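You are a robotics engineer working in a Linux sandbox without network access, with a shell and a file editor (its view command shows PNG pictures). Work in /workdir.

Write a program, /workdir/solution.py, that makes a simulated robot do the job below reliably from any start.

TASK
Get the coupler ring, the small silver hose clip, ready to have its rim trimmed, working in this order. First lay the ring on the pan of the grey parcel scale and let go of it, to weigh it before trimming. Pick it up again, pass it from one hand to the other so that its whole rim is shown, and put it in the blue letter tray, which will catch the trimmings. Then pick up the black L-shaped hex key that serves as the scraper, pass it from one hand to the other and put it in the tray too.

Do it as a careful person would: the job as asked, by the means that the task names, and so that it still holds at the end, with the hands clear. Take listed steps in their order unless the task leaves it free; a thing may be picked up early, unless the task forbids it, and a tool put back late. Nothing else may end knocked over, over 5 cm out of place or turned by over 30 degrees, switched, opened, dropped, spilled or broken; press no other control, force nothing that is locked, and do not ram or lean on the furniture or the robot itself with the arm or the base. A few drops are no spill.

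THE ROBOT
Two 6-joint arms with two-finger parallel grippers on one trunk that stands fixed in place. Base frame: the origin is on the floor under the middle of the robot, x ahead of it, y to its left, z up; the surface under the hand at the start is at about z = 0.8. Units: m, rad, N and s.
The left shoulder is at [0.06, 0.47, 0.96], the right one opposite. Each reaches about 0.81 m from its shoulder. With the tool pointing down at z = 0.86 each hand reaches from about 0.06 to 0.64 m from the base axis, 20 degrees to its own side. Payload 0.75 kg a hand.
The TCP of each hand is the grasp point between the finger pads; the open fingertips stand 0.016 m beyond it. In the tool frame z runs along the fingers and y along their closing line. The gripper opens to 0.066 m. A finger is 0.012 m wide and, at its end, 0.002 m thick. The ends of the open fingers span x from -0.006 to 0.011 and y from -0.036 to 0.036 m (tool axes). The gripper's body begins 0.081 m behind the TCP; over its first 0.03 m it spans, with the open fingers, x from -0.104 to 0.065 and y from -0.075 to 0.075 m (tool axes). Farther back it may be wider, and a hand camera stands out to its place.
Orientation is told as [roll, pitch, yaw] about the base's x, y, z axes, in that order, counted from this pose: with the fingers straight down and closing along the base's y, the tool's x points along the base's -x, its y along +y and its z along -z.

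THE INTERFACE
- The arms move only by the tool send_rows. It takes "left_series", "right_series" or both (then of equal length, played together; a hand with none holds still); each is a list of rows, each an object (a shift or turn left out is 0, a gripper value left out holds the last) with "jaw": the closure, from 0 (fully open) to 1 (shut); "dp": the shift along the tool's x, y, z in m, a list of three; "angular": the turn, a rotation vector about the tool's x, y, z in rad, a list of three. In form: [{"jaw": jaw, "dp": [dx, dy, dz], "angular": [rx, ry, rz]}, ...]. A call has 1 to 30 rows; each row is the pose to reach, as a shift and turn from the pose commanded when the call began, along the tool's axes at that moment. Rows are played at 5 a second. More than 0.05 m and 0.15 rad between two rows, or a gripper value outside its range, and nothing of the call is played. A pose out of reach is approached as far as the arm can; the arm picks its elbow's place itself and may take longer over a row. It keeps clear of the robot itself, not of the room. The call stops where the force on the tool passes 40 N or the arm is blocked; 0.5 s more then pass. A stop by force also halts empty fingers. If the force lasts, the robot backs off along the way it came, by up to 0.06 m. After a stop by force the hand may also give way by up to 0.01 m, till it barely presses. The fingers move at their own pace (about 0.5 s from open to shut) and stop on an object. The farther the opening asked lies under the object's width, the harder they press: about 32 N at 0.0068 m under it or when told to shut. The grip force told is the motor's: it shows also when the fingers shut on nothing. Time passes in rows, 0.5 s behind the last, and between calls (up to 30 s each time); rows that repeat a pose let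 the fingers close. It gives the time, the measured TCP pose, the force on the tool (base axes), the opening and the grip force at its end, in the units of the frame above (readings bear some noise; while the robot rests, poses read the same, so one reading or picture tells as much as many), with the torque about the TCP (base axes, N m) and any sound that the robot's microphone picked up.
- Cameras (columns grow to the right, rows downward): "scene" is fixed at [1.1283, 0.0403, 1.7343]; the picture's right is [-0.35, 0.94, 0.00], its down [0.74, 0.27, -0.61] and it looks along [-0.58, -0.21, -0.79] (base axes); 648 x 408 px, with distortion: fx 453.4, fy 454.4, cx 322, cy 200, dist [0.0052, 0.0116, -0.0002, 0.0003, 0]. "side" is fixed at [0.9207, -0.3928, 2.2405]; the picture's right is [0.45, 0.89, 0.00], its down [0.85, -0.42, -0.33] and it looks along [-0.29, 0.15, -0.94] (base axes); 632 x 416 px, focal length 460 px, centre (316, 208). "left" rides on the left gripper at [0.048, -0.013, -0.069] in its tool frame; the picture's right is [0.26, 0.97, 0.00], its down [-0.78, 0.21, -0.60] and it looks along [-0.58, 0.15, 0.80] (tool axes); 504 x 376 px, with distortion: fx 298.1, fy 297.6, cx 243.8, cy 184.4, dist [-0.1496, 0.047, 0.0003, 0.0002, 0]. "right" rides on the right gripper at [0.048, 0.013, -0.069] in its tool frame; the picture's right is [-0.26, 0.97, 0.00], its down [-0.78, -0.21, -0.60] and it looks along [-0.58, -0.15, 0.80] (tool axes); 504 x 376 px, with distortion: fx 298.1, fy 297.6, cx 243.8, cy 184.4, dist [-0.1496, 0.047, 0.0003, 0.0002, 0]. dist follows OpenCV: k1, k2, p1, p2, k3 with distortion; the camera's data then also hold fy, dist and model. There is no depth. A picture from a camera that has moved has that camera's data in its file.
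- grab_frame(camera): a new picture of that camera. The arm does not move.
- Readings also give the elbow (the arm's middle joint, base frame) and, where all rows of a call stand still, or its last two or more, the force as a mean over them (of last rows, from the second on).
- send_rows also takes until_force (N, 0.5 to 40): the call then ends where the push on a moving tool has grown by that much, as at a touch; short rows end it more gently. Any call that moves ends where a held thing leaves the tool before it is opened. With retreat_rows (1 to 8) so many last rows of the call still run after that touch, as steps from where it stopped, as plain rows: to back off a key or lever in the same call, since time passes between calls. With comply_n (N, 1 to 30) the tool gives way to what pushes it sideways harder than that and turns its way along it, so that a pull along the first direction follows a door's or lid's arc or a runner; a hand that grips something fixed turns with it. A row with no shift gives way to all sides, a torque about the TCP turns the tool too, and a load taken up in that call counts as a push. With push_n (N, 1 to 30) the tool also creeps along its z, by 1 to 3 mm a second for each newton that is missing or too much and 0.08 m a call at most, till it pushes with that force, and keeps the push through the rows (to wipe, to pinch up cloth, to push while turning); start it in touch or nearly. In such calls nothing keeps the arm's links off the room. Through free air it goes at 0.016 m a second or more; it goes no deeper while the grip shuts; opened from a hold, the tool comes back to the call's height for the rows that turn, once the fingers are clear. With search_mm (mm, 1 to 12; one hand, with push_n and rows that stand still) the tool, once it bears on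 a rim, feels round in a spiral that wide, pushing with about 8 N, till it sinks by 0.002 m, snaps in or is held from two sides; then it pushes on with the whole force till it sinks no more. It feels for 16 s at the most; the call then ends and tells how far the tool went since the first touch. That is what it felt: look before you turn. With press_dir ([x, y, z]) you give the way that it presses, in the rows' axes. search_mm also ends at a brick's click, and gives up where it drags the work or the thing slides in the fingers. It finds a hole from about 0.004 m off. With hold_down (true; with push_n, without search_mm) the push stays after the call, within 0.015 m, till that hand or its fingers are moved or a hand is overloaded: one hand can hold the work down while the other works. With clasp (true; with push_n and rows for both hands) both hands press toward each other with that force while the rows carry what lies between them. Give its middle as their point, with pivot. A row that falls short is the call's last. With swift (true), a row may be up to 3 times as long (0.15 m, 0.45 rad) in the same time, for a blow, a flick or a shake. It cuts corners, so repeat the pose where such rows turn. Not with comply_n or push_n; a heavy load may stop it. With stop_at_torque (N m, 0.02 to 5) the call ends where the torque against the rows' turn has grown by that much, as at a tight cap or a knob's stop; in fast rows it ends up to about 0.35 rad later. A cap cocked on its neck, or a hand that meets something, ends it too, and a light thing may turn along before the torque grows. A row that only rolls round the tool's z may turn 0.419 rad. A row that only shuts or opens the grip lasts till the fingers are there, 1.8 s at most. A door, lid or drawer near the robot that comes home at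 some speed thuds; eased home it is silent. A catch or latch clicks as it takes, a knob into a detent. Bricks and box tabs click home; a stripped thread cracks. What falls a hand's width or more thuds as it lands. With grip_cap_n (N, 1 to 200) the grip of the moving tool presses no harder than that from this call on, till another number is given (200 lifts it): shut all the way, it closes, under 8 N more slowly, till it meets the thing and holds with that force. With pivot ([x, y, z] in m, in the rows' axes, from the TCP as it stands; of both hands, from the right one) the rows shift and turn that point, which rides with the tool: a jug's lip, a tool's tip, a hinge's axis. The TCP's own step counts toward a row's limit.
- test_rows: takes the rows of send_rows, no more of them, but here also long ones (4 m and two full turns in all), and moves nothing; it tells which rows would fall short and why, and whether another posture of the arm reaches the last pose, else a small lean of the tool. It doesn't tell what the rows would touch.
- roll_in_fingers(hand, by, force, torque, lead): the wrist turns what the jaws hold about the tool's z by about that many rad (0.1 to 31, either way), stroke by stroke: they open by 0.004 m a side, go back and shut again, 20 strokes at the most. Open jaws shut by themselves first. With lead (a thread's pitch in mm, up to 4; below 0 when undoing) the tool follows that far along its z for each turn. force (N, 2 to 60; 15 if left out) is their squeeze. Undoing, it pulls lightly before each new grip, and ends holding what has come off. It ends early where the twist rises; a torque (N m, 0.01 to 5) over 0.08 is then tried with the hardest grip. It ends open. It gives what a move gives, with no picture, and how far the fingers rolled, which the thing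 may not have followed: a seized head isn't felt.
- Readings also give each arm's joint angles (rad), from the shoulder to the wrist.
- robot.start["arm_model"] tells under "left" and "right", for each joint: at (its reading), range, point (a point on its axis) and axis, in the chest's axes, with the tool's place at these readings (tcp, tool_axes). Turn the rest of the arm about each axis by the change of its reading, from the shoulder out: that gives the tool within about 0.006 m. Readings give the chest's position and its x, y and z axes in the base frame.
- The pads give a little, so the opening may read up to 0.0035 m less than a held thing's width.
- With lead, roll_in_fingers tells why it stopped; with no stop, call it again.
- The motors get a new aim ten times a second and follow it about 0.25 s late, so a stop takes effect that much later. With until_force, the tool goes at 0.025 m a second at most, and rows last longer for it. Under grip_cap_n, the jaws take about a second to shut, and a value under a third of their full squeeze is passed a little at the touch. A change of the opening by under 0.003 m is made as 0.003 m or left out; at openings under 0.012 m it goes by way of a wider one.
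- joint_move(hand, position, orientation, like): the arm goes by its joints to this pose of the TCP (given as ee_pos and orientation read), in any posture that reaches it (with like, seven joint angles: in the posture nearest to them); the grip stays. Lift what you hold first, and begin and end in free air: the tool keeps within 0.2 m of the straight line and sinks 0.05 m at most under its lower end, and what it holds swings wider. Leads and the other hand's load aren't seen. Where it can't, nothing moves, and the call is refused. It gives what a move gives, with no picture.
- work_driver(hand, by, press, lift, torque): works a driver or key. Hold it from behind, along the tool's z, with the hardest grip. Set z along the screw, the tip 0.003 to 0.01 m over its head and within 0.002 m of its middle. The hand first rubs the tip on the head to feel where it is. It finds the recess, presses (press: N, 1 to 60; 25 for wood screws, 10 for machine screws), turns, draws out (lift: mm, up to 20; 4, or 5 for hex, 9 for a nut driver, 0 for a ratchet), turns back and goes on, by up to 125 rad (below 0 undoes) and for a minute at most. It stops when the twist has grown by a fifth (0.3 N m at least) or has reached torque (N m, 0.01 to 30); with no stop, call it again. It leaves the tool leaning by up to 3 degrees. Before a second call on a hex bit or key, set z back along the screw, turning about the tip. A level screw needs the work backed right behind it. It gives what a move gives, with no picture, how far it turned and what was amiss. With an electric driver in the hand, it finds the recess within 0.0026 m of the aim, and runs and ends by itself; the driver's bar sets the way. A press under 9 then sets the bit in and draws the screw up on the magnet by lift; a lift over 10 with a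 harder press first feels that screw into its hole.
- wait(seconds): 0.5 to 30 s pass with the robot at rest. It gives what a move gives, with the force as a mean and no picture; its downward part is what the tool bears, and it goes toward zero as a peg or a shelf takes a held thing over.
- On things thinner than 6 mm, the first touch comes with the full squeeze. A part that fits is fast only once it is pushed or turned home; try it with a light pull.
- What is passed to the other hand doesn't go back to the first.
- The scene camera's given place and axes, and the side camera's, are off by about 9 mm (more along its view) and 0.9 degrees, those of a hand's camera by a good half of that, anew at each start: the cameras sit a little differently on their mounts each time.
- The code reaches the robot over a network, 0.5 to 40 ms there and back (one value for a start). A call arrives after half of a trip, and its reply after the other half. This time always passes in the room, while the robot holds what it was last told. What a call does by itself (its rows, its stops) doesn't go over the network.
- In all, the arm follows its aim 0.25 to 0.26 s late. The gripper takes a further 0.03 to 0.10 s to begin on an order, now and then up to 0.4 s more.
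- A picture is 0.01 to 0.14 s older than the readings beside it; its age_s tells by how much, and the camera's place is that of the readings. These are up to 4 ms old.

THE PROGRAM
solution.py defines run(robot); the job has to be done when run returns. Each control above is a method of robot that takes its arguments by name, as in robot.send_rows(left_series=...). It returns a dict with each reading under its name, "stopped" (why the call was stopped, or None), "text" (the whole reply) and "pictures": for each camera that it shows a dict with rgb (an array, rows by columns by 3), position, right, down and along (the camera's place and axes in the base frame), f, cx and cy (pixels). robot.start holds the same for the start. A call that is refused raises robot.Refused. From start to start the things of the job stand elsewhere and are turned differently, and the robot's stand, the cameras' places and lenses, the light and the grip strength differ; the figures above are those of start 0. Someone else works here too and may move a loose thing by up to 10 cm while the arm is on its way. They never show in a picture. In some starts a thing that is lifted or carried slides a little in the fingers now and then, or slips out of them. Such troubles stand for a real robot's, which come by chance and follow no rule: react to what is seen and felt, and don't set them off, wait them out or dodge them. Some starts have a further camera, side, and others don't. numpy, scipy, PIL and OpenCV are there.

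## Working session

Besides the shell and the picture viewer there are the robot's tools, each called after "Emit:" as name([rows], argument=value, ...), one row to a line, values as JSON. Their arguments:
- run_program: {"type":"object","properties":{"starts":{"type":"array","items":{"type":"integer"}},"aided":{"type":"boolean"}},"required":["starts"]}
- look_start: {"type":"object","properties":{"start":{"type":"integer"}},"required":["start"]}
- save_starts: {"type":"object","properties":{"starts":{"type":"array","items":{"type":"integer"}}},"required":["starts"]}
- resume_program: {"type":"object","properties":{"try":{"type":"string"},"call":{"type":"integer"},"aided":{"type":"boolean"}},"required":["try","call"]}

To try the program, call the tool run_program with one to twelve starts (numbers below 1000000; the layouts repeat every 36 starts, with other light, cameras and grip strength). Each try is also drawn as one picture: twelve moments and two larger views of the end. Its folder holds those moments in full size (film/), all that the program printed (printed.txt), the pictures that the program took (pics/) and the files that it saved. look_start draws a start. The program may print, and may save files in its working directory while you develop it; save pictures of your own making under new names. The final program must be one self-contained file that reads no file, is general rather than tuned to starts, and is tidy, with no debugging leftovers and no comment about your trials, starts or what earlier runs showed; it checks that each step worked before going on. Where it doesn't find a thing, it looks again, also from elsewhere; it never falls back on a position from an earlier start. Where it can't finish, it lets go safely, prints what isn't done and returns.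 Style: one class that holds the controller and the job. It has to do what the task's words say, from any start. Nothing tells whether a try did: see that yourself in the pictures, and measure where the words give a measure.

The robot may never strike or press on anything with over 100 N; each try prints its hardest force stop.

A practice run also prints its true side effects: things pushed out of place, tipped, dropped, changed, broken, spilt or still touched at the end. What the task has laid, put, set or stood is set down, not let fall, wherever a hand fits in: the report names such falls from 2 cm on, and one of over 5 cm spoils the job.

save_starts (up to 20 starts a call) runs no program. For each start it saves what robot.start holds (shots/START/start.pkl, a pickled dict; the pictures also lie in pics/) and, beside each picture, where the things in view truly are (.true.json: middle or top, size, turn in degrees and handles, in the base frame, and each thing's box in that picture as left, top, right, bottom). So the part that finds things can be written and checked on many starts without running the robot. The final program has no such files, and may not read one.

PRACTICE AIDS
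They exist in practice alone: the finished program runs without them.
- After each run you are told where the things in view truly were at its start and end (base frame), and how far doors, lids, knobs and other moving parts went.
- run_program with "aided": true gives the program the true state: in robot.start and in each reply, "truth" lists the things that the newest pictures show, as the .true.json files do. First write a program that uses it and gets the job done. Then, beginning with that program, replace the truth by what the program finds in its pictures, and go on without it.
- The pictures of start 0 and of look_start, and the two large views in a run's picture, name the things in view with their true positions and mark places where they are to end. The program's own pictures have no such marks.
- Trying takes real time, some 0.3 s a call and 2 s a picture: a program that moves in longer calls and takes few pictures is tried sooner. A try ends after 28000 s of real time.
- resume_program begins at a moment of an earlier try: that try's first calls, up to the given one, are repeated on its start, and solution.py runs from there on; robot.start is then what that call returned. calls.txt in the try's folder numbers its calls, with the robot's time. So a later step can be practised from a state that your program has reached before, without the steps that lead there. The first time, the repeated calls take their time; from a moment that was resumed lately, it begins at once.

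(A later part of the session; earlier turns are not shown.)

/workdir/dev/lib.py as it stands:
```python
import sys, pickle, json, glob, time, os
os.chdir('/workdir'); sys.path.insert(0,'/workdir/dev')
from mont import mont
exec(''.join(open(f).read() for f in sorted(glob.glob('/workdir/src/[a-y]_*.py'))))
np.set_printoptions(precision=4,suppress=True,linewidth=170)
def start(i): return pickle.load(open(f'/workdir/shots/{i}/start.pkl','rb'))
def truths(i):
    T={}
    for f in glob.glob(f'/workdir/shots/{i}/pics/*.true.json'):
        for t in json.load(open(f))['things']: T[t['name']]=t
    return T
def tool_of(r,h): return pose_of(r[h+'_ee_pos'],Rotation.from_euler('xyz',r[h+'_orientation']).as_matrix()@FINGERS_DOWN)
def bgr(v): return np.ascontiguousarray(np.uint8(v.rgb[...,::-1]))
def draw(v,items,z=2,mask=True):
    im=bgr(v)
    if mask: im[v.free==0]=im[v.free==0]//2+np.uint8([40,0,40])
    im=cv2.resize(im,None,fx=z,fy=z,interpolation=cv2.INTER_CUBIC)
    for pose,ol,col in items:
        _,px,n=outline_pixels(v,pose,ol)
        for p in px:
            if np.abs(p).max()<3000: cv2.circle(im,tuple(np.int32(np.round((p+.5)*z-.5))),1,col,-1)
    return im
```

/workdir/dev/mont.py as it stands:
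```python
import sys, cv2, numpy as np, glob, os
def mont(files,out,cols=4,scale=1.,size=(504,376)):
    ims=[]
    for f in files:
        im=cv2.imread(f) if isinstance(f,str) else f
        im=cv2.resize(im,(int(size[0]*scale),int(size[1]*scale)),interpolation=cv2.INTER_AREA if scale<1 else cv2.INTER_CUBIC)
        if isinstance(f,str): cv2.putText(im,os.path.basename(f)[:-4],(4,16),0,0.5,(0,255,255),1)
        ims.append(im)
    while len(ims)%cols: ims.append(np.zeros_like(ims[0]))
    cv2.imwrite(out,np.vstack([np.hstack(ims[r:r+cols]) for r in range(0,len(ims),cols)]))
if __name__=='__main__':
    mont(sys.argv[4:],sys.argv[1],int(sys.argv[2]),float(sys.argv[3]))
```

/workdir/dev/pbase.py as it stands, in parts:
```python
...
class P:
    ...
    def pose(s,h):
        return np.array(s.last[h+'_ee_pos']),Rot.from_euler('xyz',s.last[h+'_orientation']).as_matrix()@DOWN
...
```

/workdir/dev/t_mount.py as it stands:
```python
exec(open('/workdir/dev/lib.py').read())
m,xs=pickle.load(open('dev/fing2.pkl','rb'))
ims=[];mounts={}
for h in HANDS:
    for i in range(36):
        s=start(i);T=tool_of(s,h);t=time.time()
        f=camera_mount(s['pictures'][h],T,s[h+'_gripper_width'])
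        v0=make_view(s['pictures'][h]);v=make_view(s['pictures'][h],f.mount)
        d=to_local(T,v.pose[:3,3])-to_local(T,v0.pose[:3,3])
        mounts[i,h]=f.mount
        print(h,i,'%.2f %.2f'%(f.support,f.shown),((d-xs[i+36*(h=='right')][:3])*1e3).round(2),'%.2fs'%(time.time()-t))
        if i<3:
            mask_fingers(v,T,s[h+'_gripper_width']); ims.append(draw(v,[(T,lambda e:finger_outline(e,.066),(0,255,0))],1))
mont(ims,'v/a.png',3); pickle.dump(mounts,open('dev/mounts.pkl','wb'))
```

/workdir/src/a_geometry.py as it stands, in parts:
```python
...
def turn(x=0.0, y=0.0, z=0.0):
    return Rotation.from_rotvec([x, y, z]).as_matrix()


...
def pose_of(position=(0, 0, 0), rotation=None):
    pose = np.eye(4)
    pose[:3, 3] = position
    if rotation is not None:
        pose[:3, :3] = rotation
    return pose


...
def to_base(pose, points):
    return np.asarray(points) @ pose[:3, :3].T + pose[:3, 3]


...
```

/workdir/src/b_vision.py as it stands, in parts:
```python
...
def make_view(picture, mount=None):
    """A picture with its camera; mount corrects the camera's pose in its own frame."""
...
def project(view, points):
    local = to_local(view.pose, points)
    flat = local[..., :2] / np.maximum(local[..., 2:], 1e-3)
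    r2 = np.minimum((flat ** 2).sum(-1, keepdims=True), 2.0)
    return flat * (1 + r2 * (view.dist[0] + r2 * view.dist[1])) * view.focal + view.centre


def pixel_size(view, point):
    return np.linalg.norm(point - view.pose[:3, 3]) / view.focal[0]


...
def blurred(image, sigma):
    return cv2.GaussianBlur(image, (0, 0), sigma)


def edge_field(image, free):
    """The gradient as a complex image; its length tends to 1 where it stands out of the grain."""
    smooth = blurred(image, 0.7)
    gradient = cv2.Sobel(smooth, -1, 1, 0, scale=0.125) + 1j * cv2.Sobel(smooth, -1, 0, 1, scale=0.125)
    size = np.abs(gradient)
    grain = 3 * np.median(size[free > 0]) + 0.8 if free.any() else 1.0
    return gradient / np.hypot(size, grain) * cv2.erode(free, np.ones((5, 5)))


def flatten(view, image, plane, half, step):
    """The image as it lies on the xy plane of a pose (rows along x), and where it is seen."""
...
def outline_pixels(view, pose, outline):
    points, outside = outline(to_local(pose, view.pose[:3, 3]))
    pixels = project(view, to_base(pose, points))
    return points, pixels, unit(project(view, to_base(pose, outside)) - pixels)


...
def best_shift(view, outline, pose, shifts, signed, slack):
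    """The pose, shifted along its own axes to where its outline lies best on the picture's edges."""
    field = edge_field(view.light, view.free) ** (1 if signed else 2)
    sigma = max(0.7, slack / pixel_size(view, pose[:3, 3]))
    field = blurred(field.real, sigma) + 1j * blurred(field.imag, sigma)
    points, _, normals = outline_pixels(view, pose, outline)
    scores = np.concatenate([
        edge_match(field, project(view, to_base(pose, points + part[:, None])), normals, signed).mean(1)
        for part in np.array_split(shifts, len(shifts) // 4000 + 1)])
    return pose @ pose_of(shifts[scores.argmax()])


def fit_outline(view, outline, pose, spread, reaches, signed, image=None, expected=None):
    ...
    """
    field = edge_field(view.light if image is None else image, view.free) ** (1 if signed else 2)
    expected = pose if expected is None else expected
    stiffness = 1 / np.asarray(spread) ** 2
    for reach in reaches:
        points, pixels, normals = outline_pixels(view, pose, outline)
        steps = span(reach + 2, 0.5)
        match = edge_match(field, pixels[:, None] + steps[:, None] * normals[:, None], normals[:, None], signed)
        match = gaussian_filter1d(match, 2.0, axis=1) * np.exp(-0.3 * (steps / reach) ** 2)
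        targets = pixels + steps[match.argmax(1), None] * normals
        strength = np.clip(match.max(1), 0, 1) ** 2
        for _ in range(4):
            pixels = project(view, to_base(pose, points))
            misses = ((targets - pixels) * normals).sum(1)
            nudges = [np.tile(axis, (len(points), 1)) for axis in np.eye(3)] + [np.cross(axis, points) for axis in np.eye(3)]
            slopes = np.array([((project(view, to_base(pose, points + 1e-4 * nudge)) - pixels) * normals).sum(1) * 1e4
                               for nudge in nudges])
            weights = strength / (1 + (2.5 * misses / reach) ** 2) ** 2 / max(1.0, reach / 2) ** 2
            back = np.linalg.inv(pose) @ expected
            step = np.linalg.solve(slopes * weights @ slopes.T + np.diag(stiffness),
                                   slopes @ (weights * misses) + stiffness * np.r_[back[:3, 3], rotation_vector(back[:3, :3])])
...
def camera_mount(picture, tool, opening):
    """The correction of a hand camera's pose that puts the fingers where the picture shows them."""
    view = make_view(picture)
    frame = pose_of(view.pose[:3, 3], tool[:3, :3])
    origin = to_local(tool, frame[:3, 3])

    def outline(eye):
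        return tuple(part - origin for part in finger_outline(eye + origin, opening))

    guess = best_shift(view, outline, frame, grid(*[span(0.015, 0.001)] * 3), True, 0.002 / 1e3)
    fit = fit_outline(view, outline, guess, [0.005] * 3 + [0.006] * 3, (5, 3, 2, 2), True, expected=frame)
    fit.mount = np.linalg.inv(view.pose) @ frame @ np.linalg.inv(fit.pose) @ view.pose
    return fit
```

View /workdir/v/a.png

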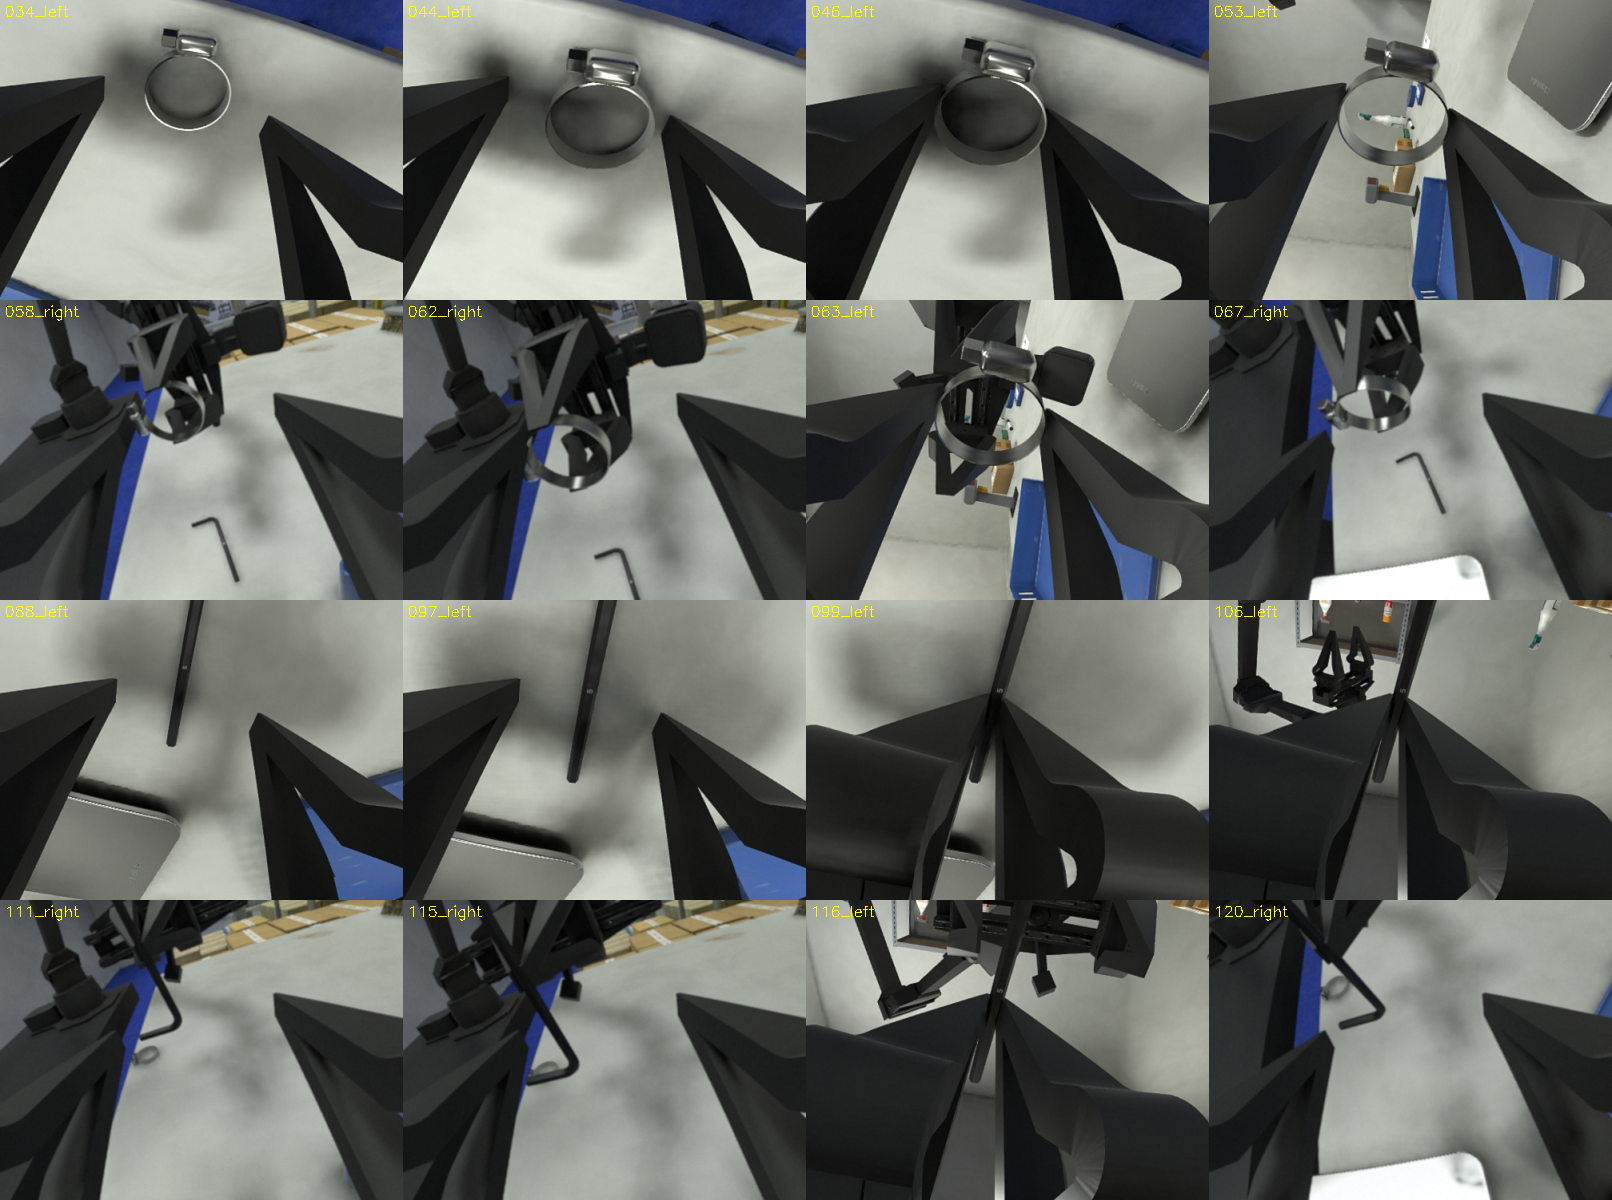

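```bash
cd /workdir; python3 - <<'EOF'
s=open('src/b_vision.py').read()
s=s.replace('''    sigma = max(0.7, slack / pixel_size(view, pose[:3, 3]))
    field = blurred(field.real, sigma) + 1j * blurred(field.imag, sigma)
    points, _, normals = outline_pixels(view, pose, outline)
''','''    points, _, normals = outline_pixels(view, pose, outline)
    sigma = max(0.7, slack / pixel_size(view, to_base(pose, points.mean(0))))
    field = blurred(field.real, sigma) + 1j * blurred(field.imag, sigma)
''').replace('0.002 / 1e3','0.0007')
open('src/b_vision.py','w').write(s)
EOF
python3 dev/t_mount.py
```

```text
left 0 1.00 1.00 [1.22 0.97 0.58] 0.40s
left 1 0.99 1.00 [ 0.29 -0.66  0.45] 0.39s
left 2 1.00 1.00 [-1.27  0.11  0.53] 0.39s
left 3 1.00 1.00 [-0.6   1.14  0.99] 0.38s
left 4 0.99 1.00 [-0.61  0.39  0.73] 0.37s
left 5 1.00 1.00 [-0.42  0.57  0.42] 0.38s
left 6 0.99 1.00 [ 0.74 -0.69  0.78] 0.37s
left 7 0.99 1.00 [0.09 1.49 0.52] 0.39s
left 8 0.99 1.00 [0.55 0.22 0.61] 0.35s
left 9 0.99 1.00 [ 4.44 -2.05 -4.63] 0.34s
left 10 1.00 1.00 [-0.46  0.69  1.13] 0.34s
left 11 1.00 1.00 [-0.66  0.75  0.46] 0.35s
left 12 1.00 1.00 [-0.7   1.15  0.41] 0.33s
left 13 0.99 1.00 [-0.29 -0.73  1.08] 0.37s
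left 14 0.99 1.00 [ 0.8  -1.01  0.49] 0.35s
left 15 1.00 1.00 [-0.87  0.49  0.47] 0.38s
left 16 1.00 1.00 [1.59 1.09 1.08] 0.40s
left 17 0.98 1.00 [-0.42  0.6   0.77] 0.42s
left 18 1.00 1.00 [-0.57  0.62  0.5 ] 0.40s
left 19 0.99 1.00 [-0.31  1.64  0.13] 0.39s
left 20 0.98 1.00 [-0.41 -0.38  0.38] 0.40s
left 21 1.00 1.00 [-0.45  0.33  0.46] 0.41s
left 22 0.98 1.00 [0.9  0.36 0.37] 0.41s
left 23 0.99 1.00 [ 0.99 -1.3   1.2 ] 0.42s
left 24 0.99 1.00 [-0.26 -1.72  0.84] 0.41s
left 25 0.99 1.00 [0.23 1.27 0.64] 0.44s
left 26 0.99 1.00 [-0.97 -0.14  0.27] 0.42s
left 27 1.00 1.00 [-0.06 -1.57  0.63] 0.42s
left 28 0.99 1.00 [-0.38  0.51  1.36] 0.38s
left 29 0.99 1.00 [-1.06  0.32  0.6 ] 0.39s
left 30 0.99 1.00 [-0.29 -0.38  0.26] 0.41s
left 31 1.00 1.00 [0.15 0.51 0.07] 0.39s
left 32 0.99 1.00 [ 0.73 -0.47  1.03] 0.38s
left 33 0.99 1.00 [ 0.59 -1.06  0.31] 0.38s
left 34 0.99 1.00 [1.22 0.9  0.62] 0.38s
left 35 0.99 1.00 [-1.25  0.45  0.74] 0.38s
right 0 0.99 1.00 [ 0.35  0.83 -0.14] 0.40s
right 1 0.99 1.00 [ 0.36 -0.29  0.02] 0.43s
right 2 0.98 1.00 [-0.9   0.13  0.16] 0.40s
right 3 0.99 1.00 [-0.4   0.44 -0.2 ] 0.38s
right 4 0.99 1.00 [-1.11 -0.82 -0.35] 0.39s
right 5 0.99 1.00 [ 0.6  -1.36 -0.63] 0.39s
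right 6 0.99 1.00 [0.66 0.1  0.2 ] 0.40s
right 7 1.00 1.00 [ 0.05  0.99 -0.07] 0.39s
right 8 0.99 1.00 [ 0.86  0.83 -0.08] 0.40s
right 9 0.99 1.00 [ 1.07 -0.65  0.18] 0.40s
right 10 0.97 1.00 [-0.39  0.3   0.02] 0.39s
right 11 0.99 1.00 [-1.41  0.39 -0.2 ] 0.39s
right 12 1.00 1.00 [-0.55  0.17 -0.16] 0.39s
right 13 0.99 1.00 [ 0.08 -0.56 -0.39] 0.36s
right 14 0.99 1.00 [ 1.06 -0.97 -0.65] 0.37s
right 15 0.99 1.00 [-0.63  0.22 -0.09] 0.42s
right 16 0.98 1.00 [-0.05  0.92 -0.58] 0.40s
right 17 0.99 1.00 [-0.31  0.69  0.14] 0.41s
right 18 0.99 1.00 [-0.42 -0.03 -0.42] 0.36s
right 19 0.99 1.00 [-0.55  0.77 -0.11] 0.36s
right 20 0.99 1.00 [ 0.68 -0.95 -0.03] 0.40s
right 21 1.00 1.00 [-0.41 -0.44  0.07] 0.43s
right 22 1.00 1.00 [0.47 1.06 0.34] 0.40s
right 23 0.98 1.00 [ 0.92 -0.76 -0.57] 0.36s
right 24 0.99 1.00 [ 0.01 -1.79  2.68] 0.36s
right 25 0.99 1.00 [-0.    0.2   0.56] 0.38s
right 26 1.00 1.00 [-0.4  -0.99 -0.31] 0.38s
right 27 0.99 1.00 [ 0.78 -1.15  0.09] 0.36s
right 28 0.99 1.00 [-0.37 -0.76 -0.05] 0.39s
right 29 0.99 1.00 [-0.64 -0.45 -0.42] 0.41s
right 30 0.99 1.00 [ 0.48 -0.39  0.18] 0.40s
right 31 1.00 1.00 [-0.25  0.17 -0.45] 0.42s
right 32 1.00 1.00 [ 1.4  -0.    0.09] 0.48s
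right 33 0.99 1.00 [ 1.21 -0.3  -0.35] 0.38s
right 34 0.99 1.00 [ 0.79 -0.14 -0.57] 0.44s
right 35 0.99 1.00 [-0.9  -0.14 -0.3 ] 0.44s
```

View /workdir/v/a.png

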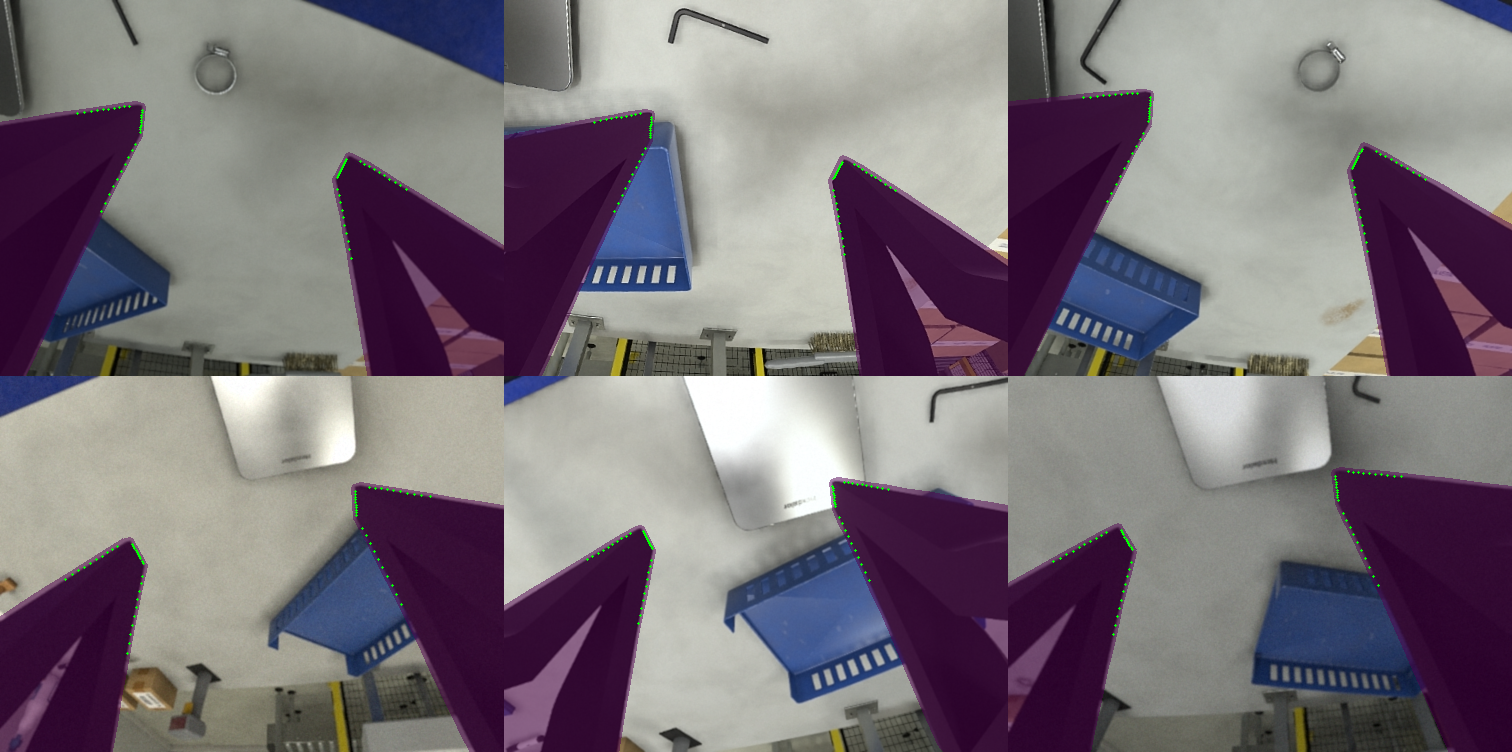

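```bash
cd /workdir; python3 - <<'EOF'
s=open('src/b_vision.py').read()
s=s.replace("return gradient / np.hypot(size, grain) * cv2.erode(free, np.ones((5, 5)))","return gradient / np.hypot(cv2.dilate(size, np.ones((3, 3))), grain) * cv2.erode(free, np.ones((5, 5)))")
s=s.replace("match = gaussian_filter1d(match, 2.0, axis=1) * np.exp(-0.3 * (steps / reach) ** 2)\n        targets = pixels + steps[match.argmax(1), None] * normals",
"""match = gaussian_filter1d(match, 2.0, axis=1)
        best = np.clip((match * np.exp(-0.3 * (steps / reach) ** 2)).argmax(1), 1, len(steps) - 2)
        before, at, after = (match[np.arange(len(best)), best + k] for k in (-1, 0, 1))
        between = np.clip((after - before) / np.maximum(4 * at - 2 * before - 2 * after, 1e-6), -2, 2)
        targets = pixels + (steps[best] + 0.5 * between)[:, None] * normals""").replace("strength = np.clip(match.max(1), 0, 1) ** 2","strength = np.clip(at, 0, 1) ** 2")
open('src/b_vision.py','w').write(s)
s=open('dev/t_mount.py').read()
s=s.replace("print(h,i,","q=np.array([[0,0,.03]]);e=(project(v,to_base(T,q))-project(SimpleNamespace(**{**vars(v0),'pose':pose_of(v0.pose[:3,3]+T[:3,:3]@xs[i+36*(h=='right')][:3],v0.pose[:3,:3]@turn(*-xs[i+36*(h=='right')][3:]))}),to_base(T,q)))[0]\n        if abs(e).max()>.6 or f.support<.8:print(h,i,e,")
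open('dev/t_mount.py','w').write(s)
EOF
python3 dev/t_mount.py
cat > dev/t_geo.py <<'EOF'
exec(open('/workdir/dev/lib.py').read())
mounts=pickle.load(open('dev/mounts.pkl','rb'))
ims=[]
for i,h,n in((6,'left','hex key'),(1,'left','hex key'),(19,'left','hex key'),(6,'left','hose clip')):
    s=start(i);t=truths(i)[n];v=make_view(s['pictures'][h],mounts[i,h]);print(t)
    f,_,_=flatten(v,v.light,pose_of(t['centre'],turn(z=np.radians(t['yaw']))),(.07,.07),.0002)
    ims.append(cv2.cvtColor(np.uint8(f),cv2.COLOR_GRAY2BGR))
mont(ims,'v/a.png',2,1,(701,701))
EOF
python3 dev/t_geo.py
```

```text
left 0 [-0.8608  2.9422] 0.94 1.00 [1.16 0.94 0.7 ] 0.44s
left 1 [0.9363 1.789 ] 0.92 1.00 [ 0.3  -0.66  0.47] 0.43s
left 2 [ 1.396  -0.8875] 0.93 1.00 [-1.16  0.04  0.58] 0.39s
left 3 [-1.9572  0.5471] 0.93 1.00 [-0.48  1.07  0.89] 0.39s
left 4 [ 0.4172 -1.9781] 0.94 1.00 [-0.66  0.38  0.63] 0.38s
left 5 [ 2.08   -0.1108] 0.93 1.00 [-0.48  0.33  0.55] 0.40s
left 6 [1.9292 3.1346] 0.92 1.00 [ 0.8  -0.73  0.68] 0.41s
left 7 [-2.2957  0.497 ] 0.89 1.00 [0.05 1.44 0.35] 0.40s
left 8 [-1.9479  2.1701] 0.90 1.00 [0.64 0.25 0.51] 0.42s
left 9 [3.4484 6.8246] 0.93 1.00 [ 4.57 -2.12 -4.89] 0.40s
left 10 [-1.4519  0.1167] 0.94 1.00 [-0.3   0.63  0.83] 0.39s
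left 11 [-2.3388 -0.9658] 0.94 1.00 [-0.64  0.82  0.51] 0.40s
left 12 [-1.8202 -0.6365] 0.92 1.00 [-0.62  1.14  0.44] 0.38s
left 13 [ 2.1164 -0.1052] 0.92 1.00 [-0.25 -0.72  0.79] 0.40s
left 14 [2.2345 3.483 ] 0.93 1.00 [ 0.72 -1.02  0.63] 0.39s
left 15 [ 1.0411 -1.7876] 0.93 1.00 [-0.81  0.36  0.36] 0.41s
left 16 [-3.1726  2.4497] 0.93 1.00 [1.5  1.06 1.04] 0.40s
left 17 [-1.8503  0.312 ] 0.91 1.00 [-0.36  0.59  0.64] 0.42s
left 18 [-1.089  -0.5693] 0.93 1.00 [-0.51  0.61  0.5 ] 0.44s
left 19 [-2.8413 -1.7402] 0.93 1.00 [-0.38  1.46  0.09] 0.40s
left 20 [2.534 0.467] 0.90 1.00 [-0.44 -0.44  0.41] 0.40s
left 22 [-0.7434  2.1987] 0.92 1.00 [0.81 0.35 0.51] 0.43s
left 23 [2.6223 3.1223] 0.93 1.00 [ 0.93 -1.34  1.17] 0.45s
left 24 [3.8783 1.077 ] 0.94 1.00 [-0.21 -1.64  0.76] 0.40s
left 25 [-3.2089  0.5653] 0.93 1.00 [0.23 1.22 0.6 ] 0.40s
left 26 [1.8935 0.1758] 0.91 1.00 [-0.92 -0.19  0.29] 0.43s
left 27 [2.8842 1.7469] 0.94 1.00 [-0.   -1.41  0.66] 0.42s
left 29 [ 0.615  -1.6821] 0.92 1.00 [-1.01  0.17  0.38] 0.40s
left 30 [1.8132 1.8221] 0.94 1.00 [-0.23 -0.42  0.39] 0.41s
left 31 [-1.1574 -0.1087] 0.96 1.00 [-0.03  0.55  0.25] 0.41s
left 32 [1.4542 3.0949] 0.94 1.00 [ 0.68 -0.52  1.14] 0.41s
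left 33 [1.7063 3.4059] 0.92 1.00 [ 0.55 -1.07  0.23] 0.42s
left 34 [-1.5538  3.2465] 0.92 1.00 [1.15 0.82 0.6 ] 0.42s
left 35 [ 0.5219 -1.5782] 0.92 1.00 [-1.18  0.4   0.66] 0.41s
right 0 [-1.9571  1.0961] 0.93 1.00 [ 0.34  0.85 -0.08] 0.41s
right 1 [1.2572 2.4243] 0.92 1.00 [ 0.53 -0.15 -0.21] 0.40s
right 2 [ 0.5171 -2.762 ] 0.94 1.00 [-0.96  0.02  0.23] 0.41s
right 3 [-1.5045 -1.7207] 0.94 1.00 [-0.59  0.47 -0.05] 0.42s
right 4 [ 1.2254 -3.2714] 0.93 1.00 [-1.09 -0.71 -0.37] 0.42s
right 5 [ 2.1663 -0.9296] 0.94 1.00 [ 0.52 -1.14 -0.53] 0.40s
right 6 [0.2099 1.5419] 0.92 1.00 [0.63 0.11 0.13] 0.41s
right 7 [-2.4988 -0.9342] 0.95 1.00 [-0.09  0.96 -0.07] 0.41s
right 8 [-2.0443  0.5343] 0.92 1.00 [ 0.7   0.86 -0.14] 0.41s
right 9 [1.9766 3.0164] 0.93 1.00 [ 1.04 -0.57  0.2 ] 0.44s
right 10 [-0.578 -1.181] 0.91 1.00 [-0.39  0.33 -0.05] 0.43s
right 11 [-1.2793 -1.8987] 0.92 1.00 [-1.41  0.37 -0.16] 0.44s
right 12 [-1.8271 -1.4508] 0.93 1.00 [-0.57  0.25 -0.19] 0.42s
right 13 [ 2.3326 -0.8518] 0.94 1.00 [ 0.04 -0.64 -0.38] 0.45s
right 14 [3.1595 3.5667] 0.92 1.00 [ 1.08 -0.97 -0.39] 0.41s
right 15 [-0.0661 -1.9757] 0.92 1.00 [-0.62  0.19 -0.18] 0.45s
right 16 [-2.7691 -0.486 ] 0.93 1.00 [-0.08  0.92 -0.47] 0.42s
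right 17 [-1.9325 -1.1039] 0.92 1.00 [-0.29  0.68 -0.05] 0.42s
right 18 [-0.8509 -1.4191] 0.93 1.00 [-0.47  0.06 -0.39] 0.44s
right 19 [-1.3624 -1.2568] 0.93 1.00 [-0.53  0.7  -0.16] 0.41s
right 20 [3.0808 0.1649] 0.93 1.00 [ 0.7  -0.91 -0.21] 0.46s
right 21 [-0.1996 -2.163 ] 0.93 1.00 [-0.51 -0.36 -0.05] 0.43s
right 22 [-1.4059  0.6192] 0.94 1.00 [ 0.5   0.96 -0.  ] 0.40s
right 23 [1.9033 2.6181] 0.90 1.00 [ 0.91 -0.7  -0.41] 0.43s
right 24 [5.32   0.6135] 0.93 1.00 [-0.02 -1.7   2.54] 0.43s
right 25 [-1.878  -0.8734] 0.91 1.00 [-0.01  0.33  0.15] 0.41s
right 26 [ 1.8373 -0.8716] 0.94 1.00 [-0.32 -0.98 -0.4 ] 0.58s
right 27 [2.8883 1.3968] 0.93 1.00 [ 0.81 -1.03  0.12] 0.41s
right 28 [ 0.8538 -2.1473] 0.95 1.00 [-0.47 -0.66 -0.09] 0.41s
right 29 [ 1.7958 -1.6609] 0.92 1.00 [-0.6  -0.48 -0.38] 0.41s
right 30 [2.4636 0.2467] 0.93 1.00 [ 0.44 -0.45  0.2 ] 0.44s
right 31 [-1.6116 -0.4797] 0.94 1.00 [-0.29  0.15 -0.29] 0.43s
right 32 [0.9851 2.8551] 0.92 1.00 [ 1.44  0.02 -0.07] 0.55s
right 33 [0.9091 1.3741] 0.92 1.00 [ 1.15 -0.22 -0.33] 0.40s
right 34 [-1.0586  1.5122] 0.94 1.00 [ 0.83  0.11 -0.83] 0.39s
right 35 [-0.371  -3.3471] 0.95 1.00 [-0.93 -0.17 -0.24] 0.37s
{'name': 'hex key', 'centre': [0.37, 0.161, 0.802], 'size': [0.095, 0.036, 0.005], 'yaw': 78.0, 'tilt': 0, 'foot_top_z': [0.8, 0.805], 'handles': [[0.383, 0.149, 0.802]], 'box': [129, 42, 213, 83]}
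{'name': 'hex key', 'centre': [0.352, 0.107, 0.802], 'size': [0.095, 0.036, 0.005], 'yaw': -96.0, 'tilt': 0, 'foot_top_z': [0.8, 0.805], 'handles': [[0.338, 0.118, 0.802]], 'box': [164, 7, 266, 45]}
{'name': 'hex key', 'centre': [0.351, 0.107, 0.802], 'size': [0.095, 0.036, 0.005], 'yaw': 70.0, 'tilt': 0, 'foot_top_z': [0.8, 0.805], 'handles': [[0.362, 0.093, 0.802]], 'box': [86, -10, 192, 45]}
{'name': 'hose clip', 'centre': [0.343, 0.272, 0.806], 'size': [0.042, 0.049, 0.012], 'yaw': 44.0, 'tilt': 0, 'foot_top_z': [0.8, 0.812], 'box': [246, 38, 289, 78]}
```

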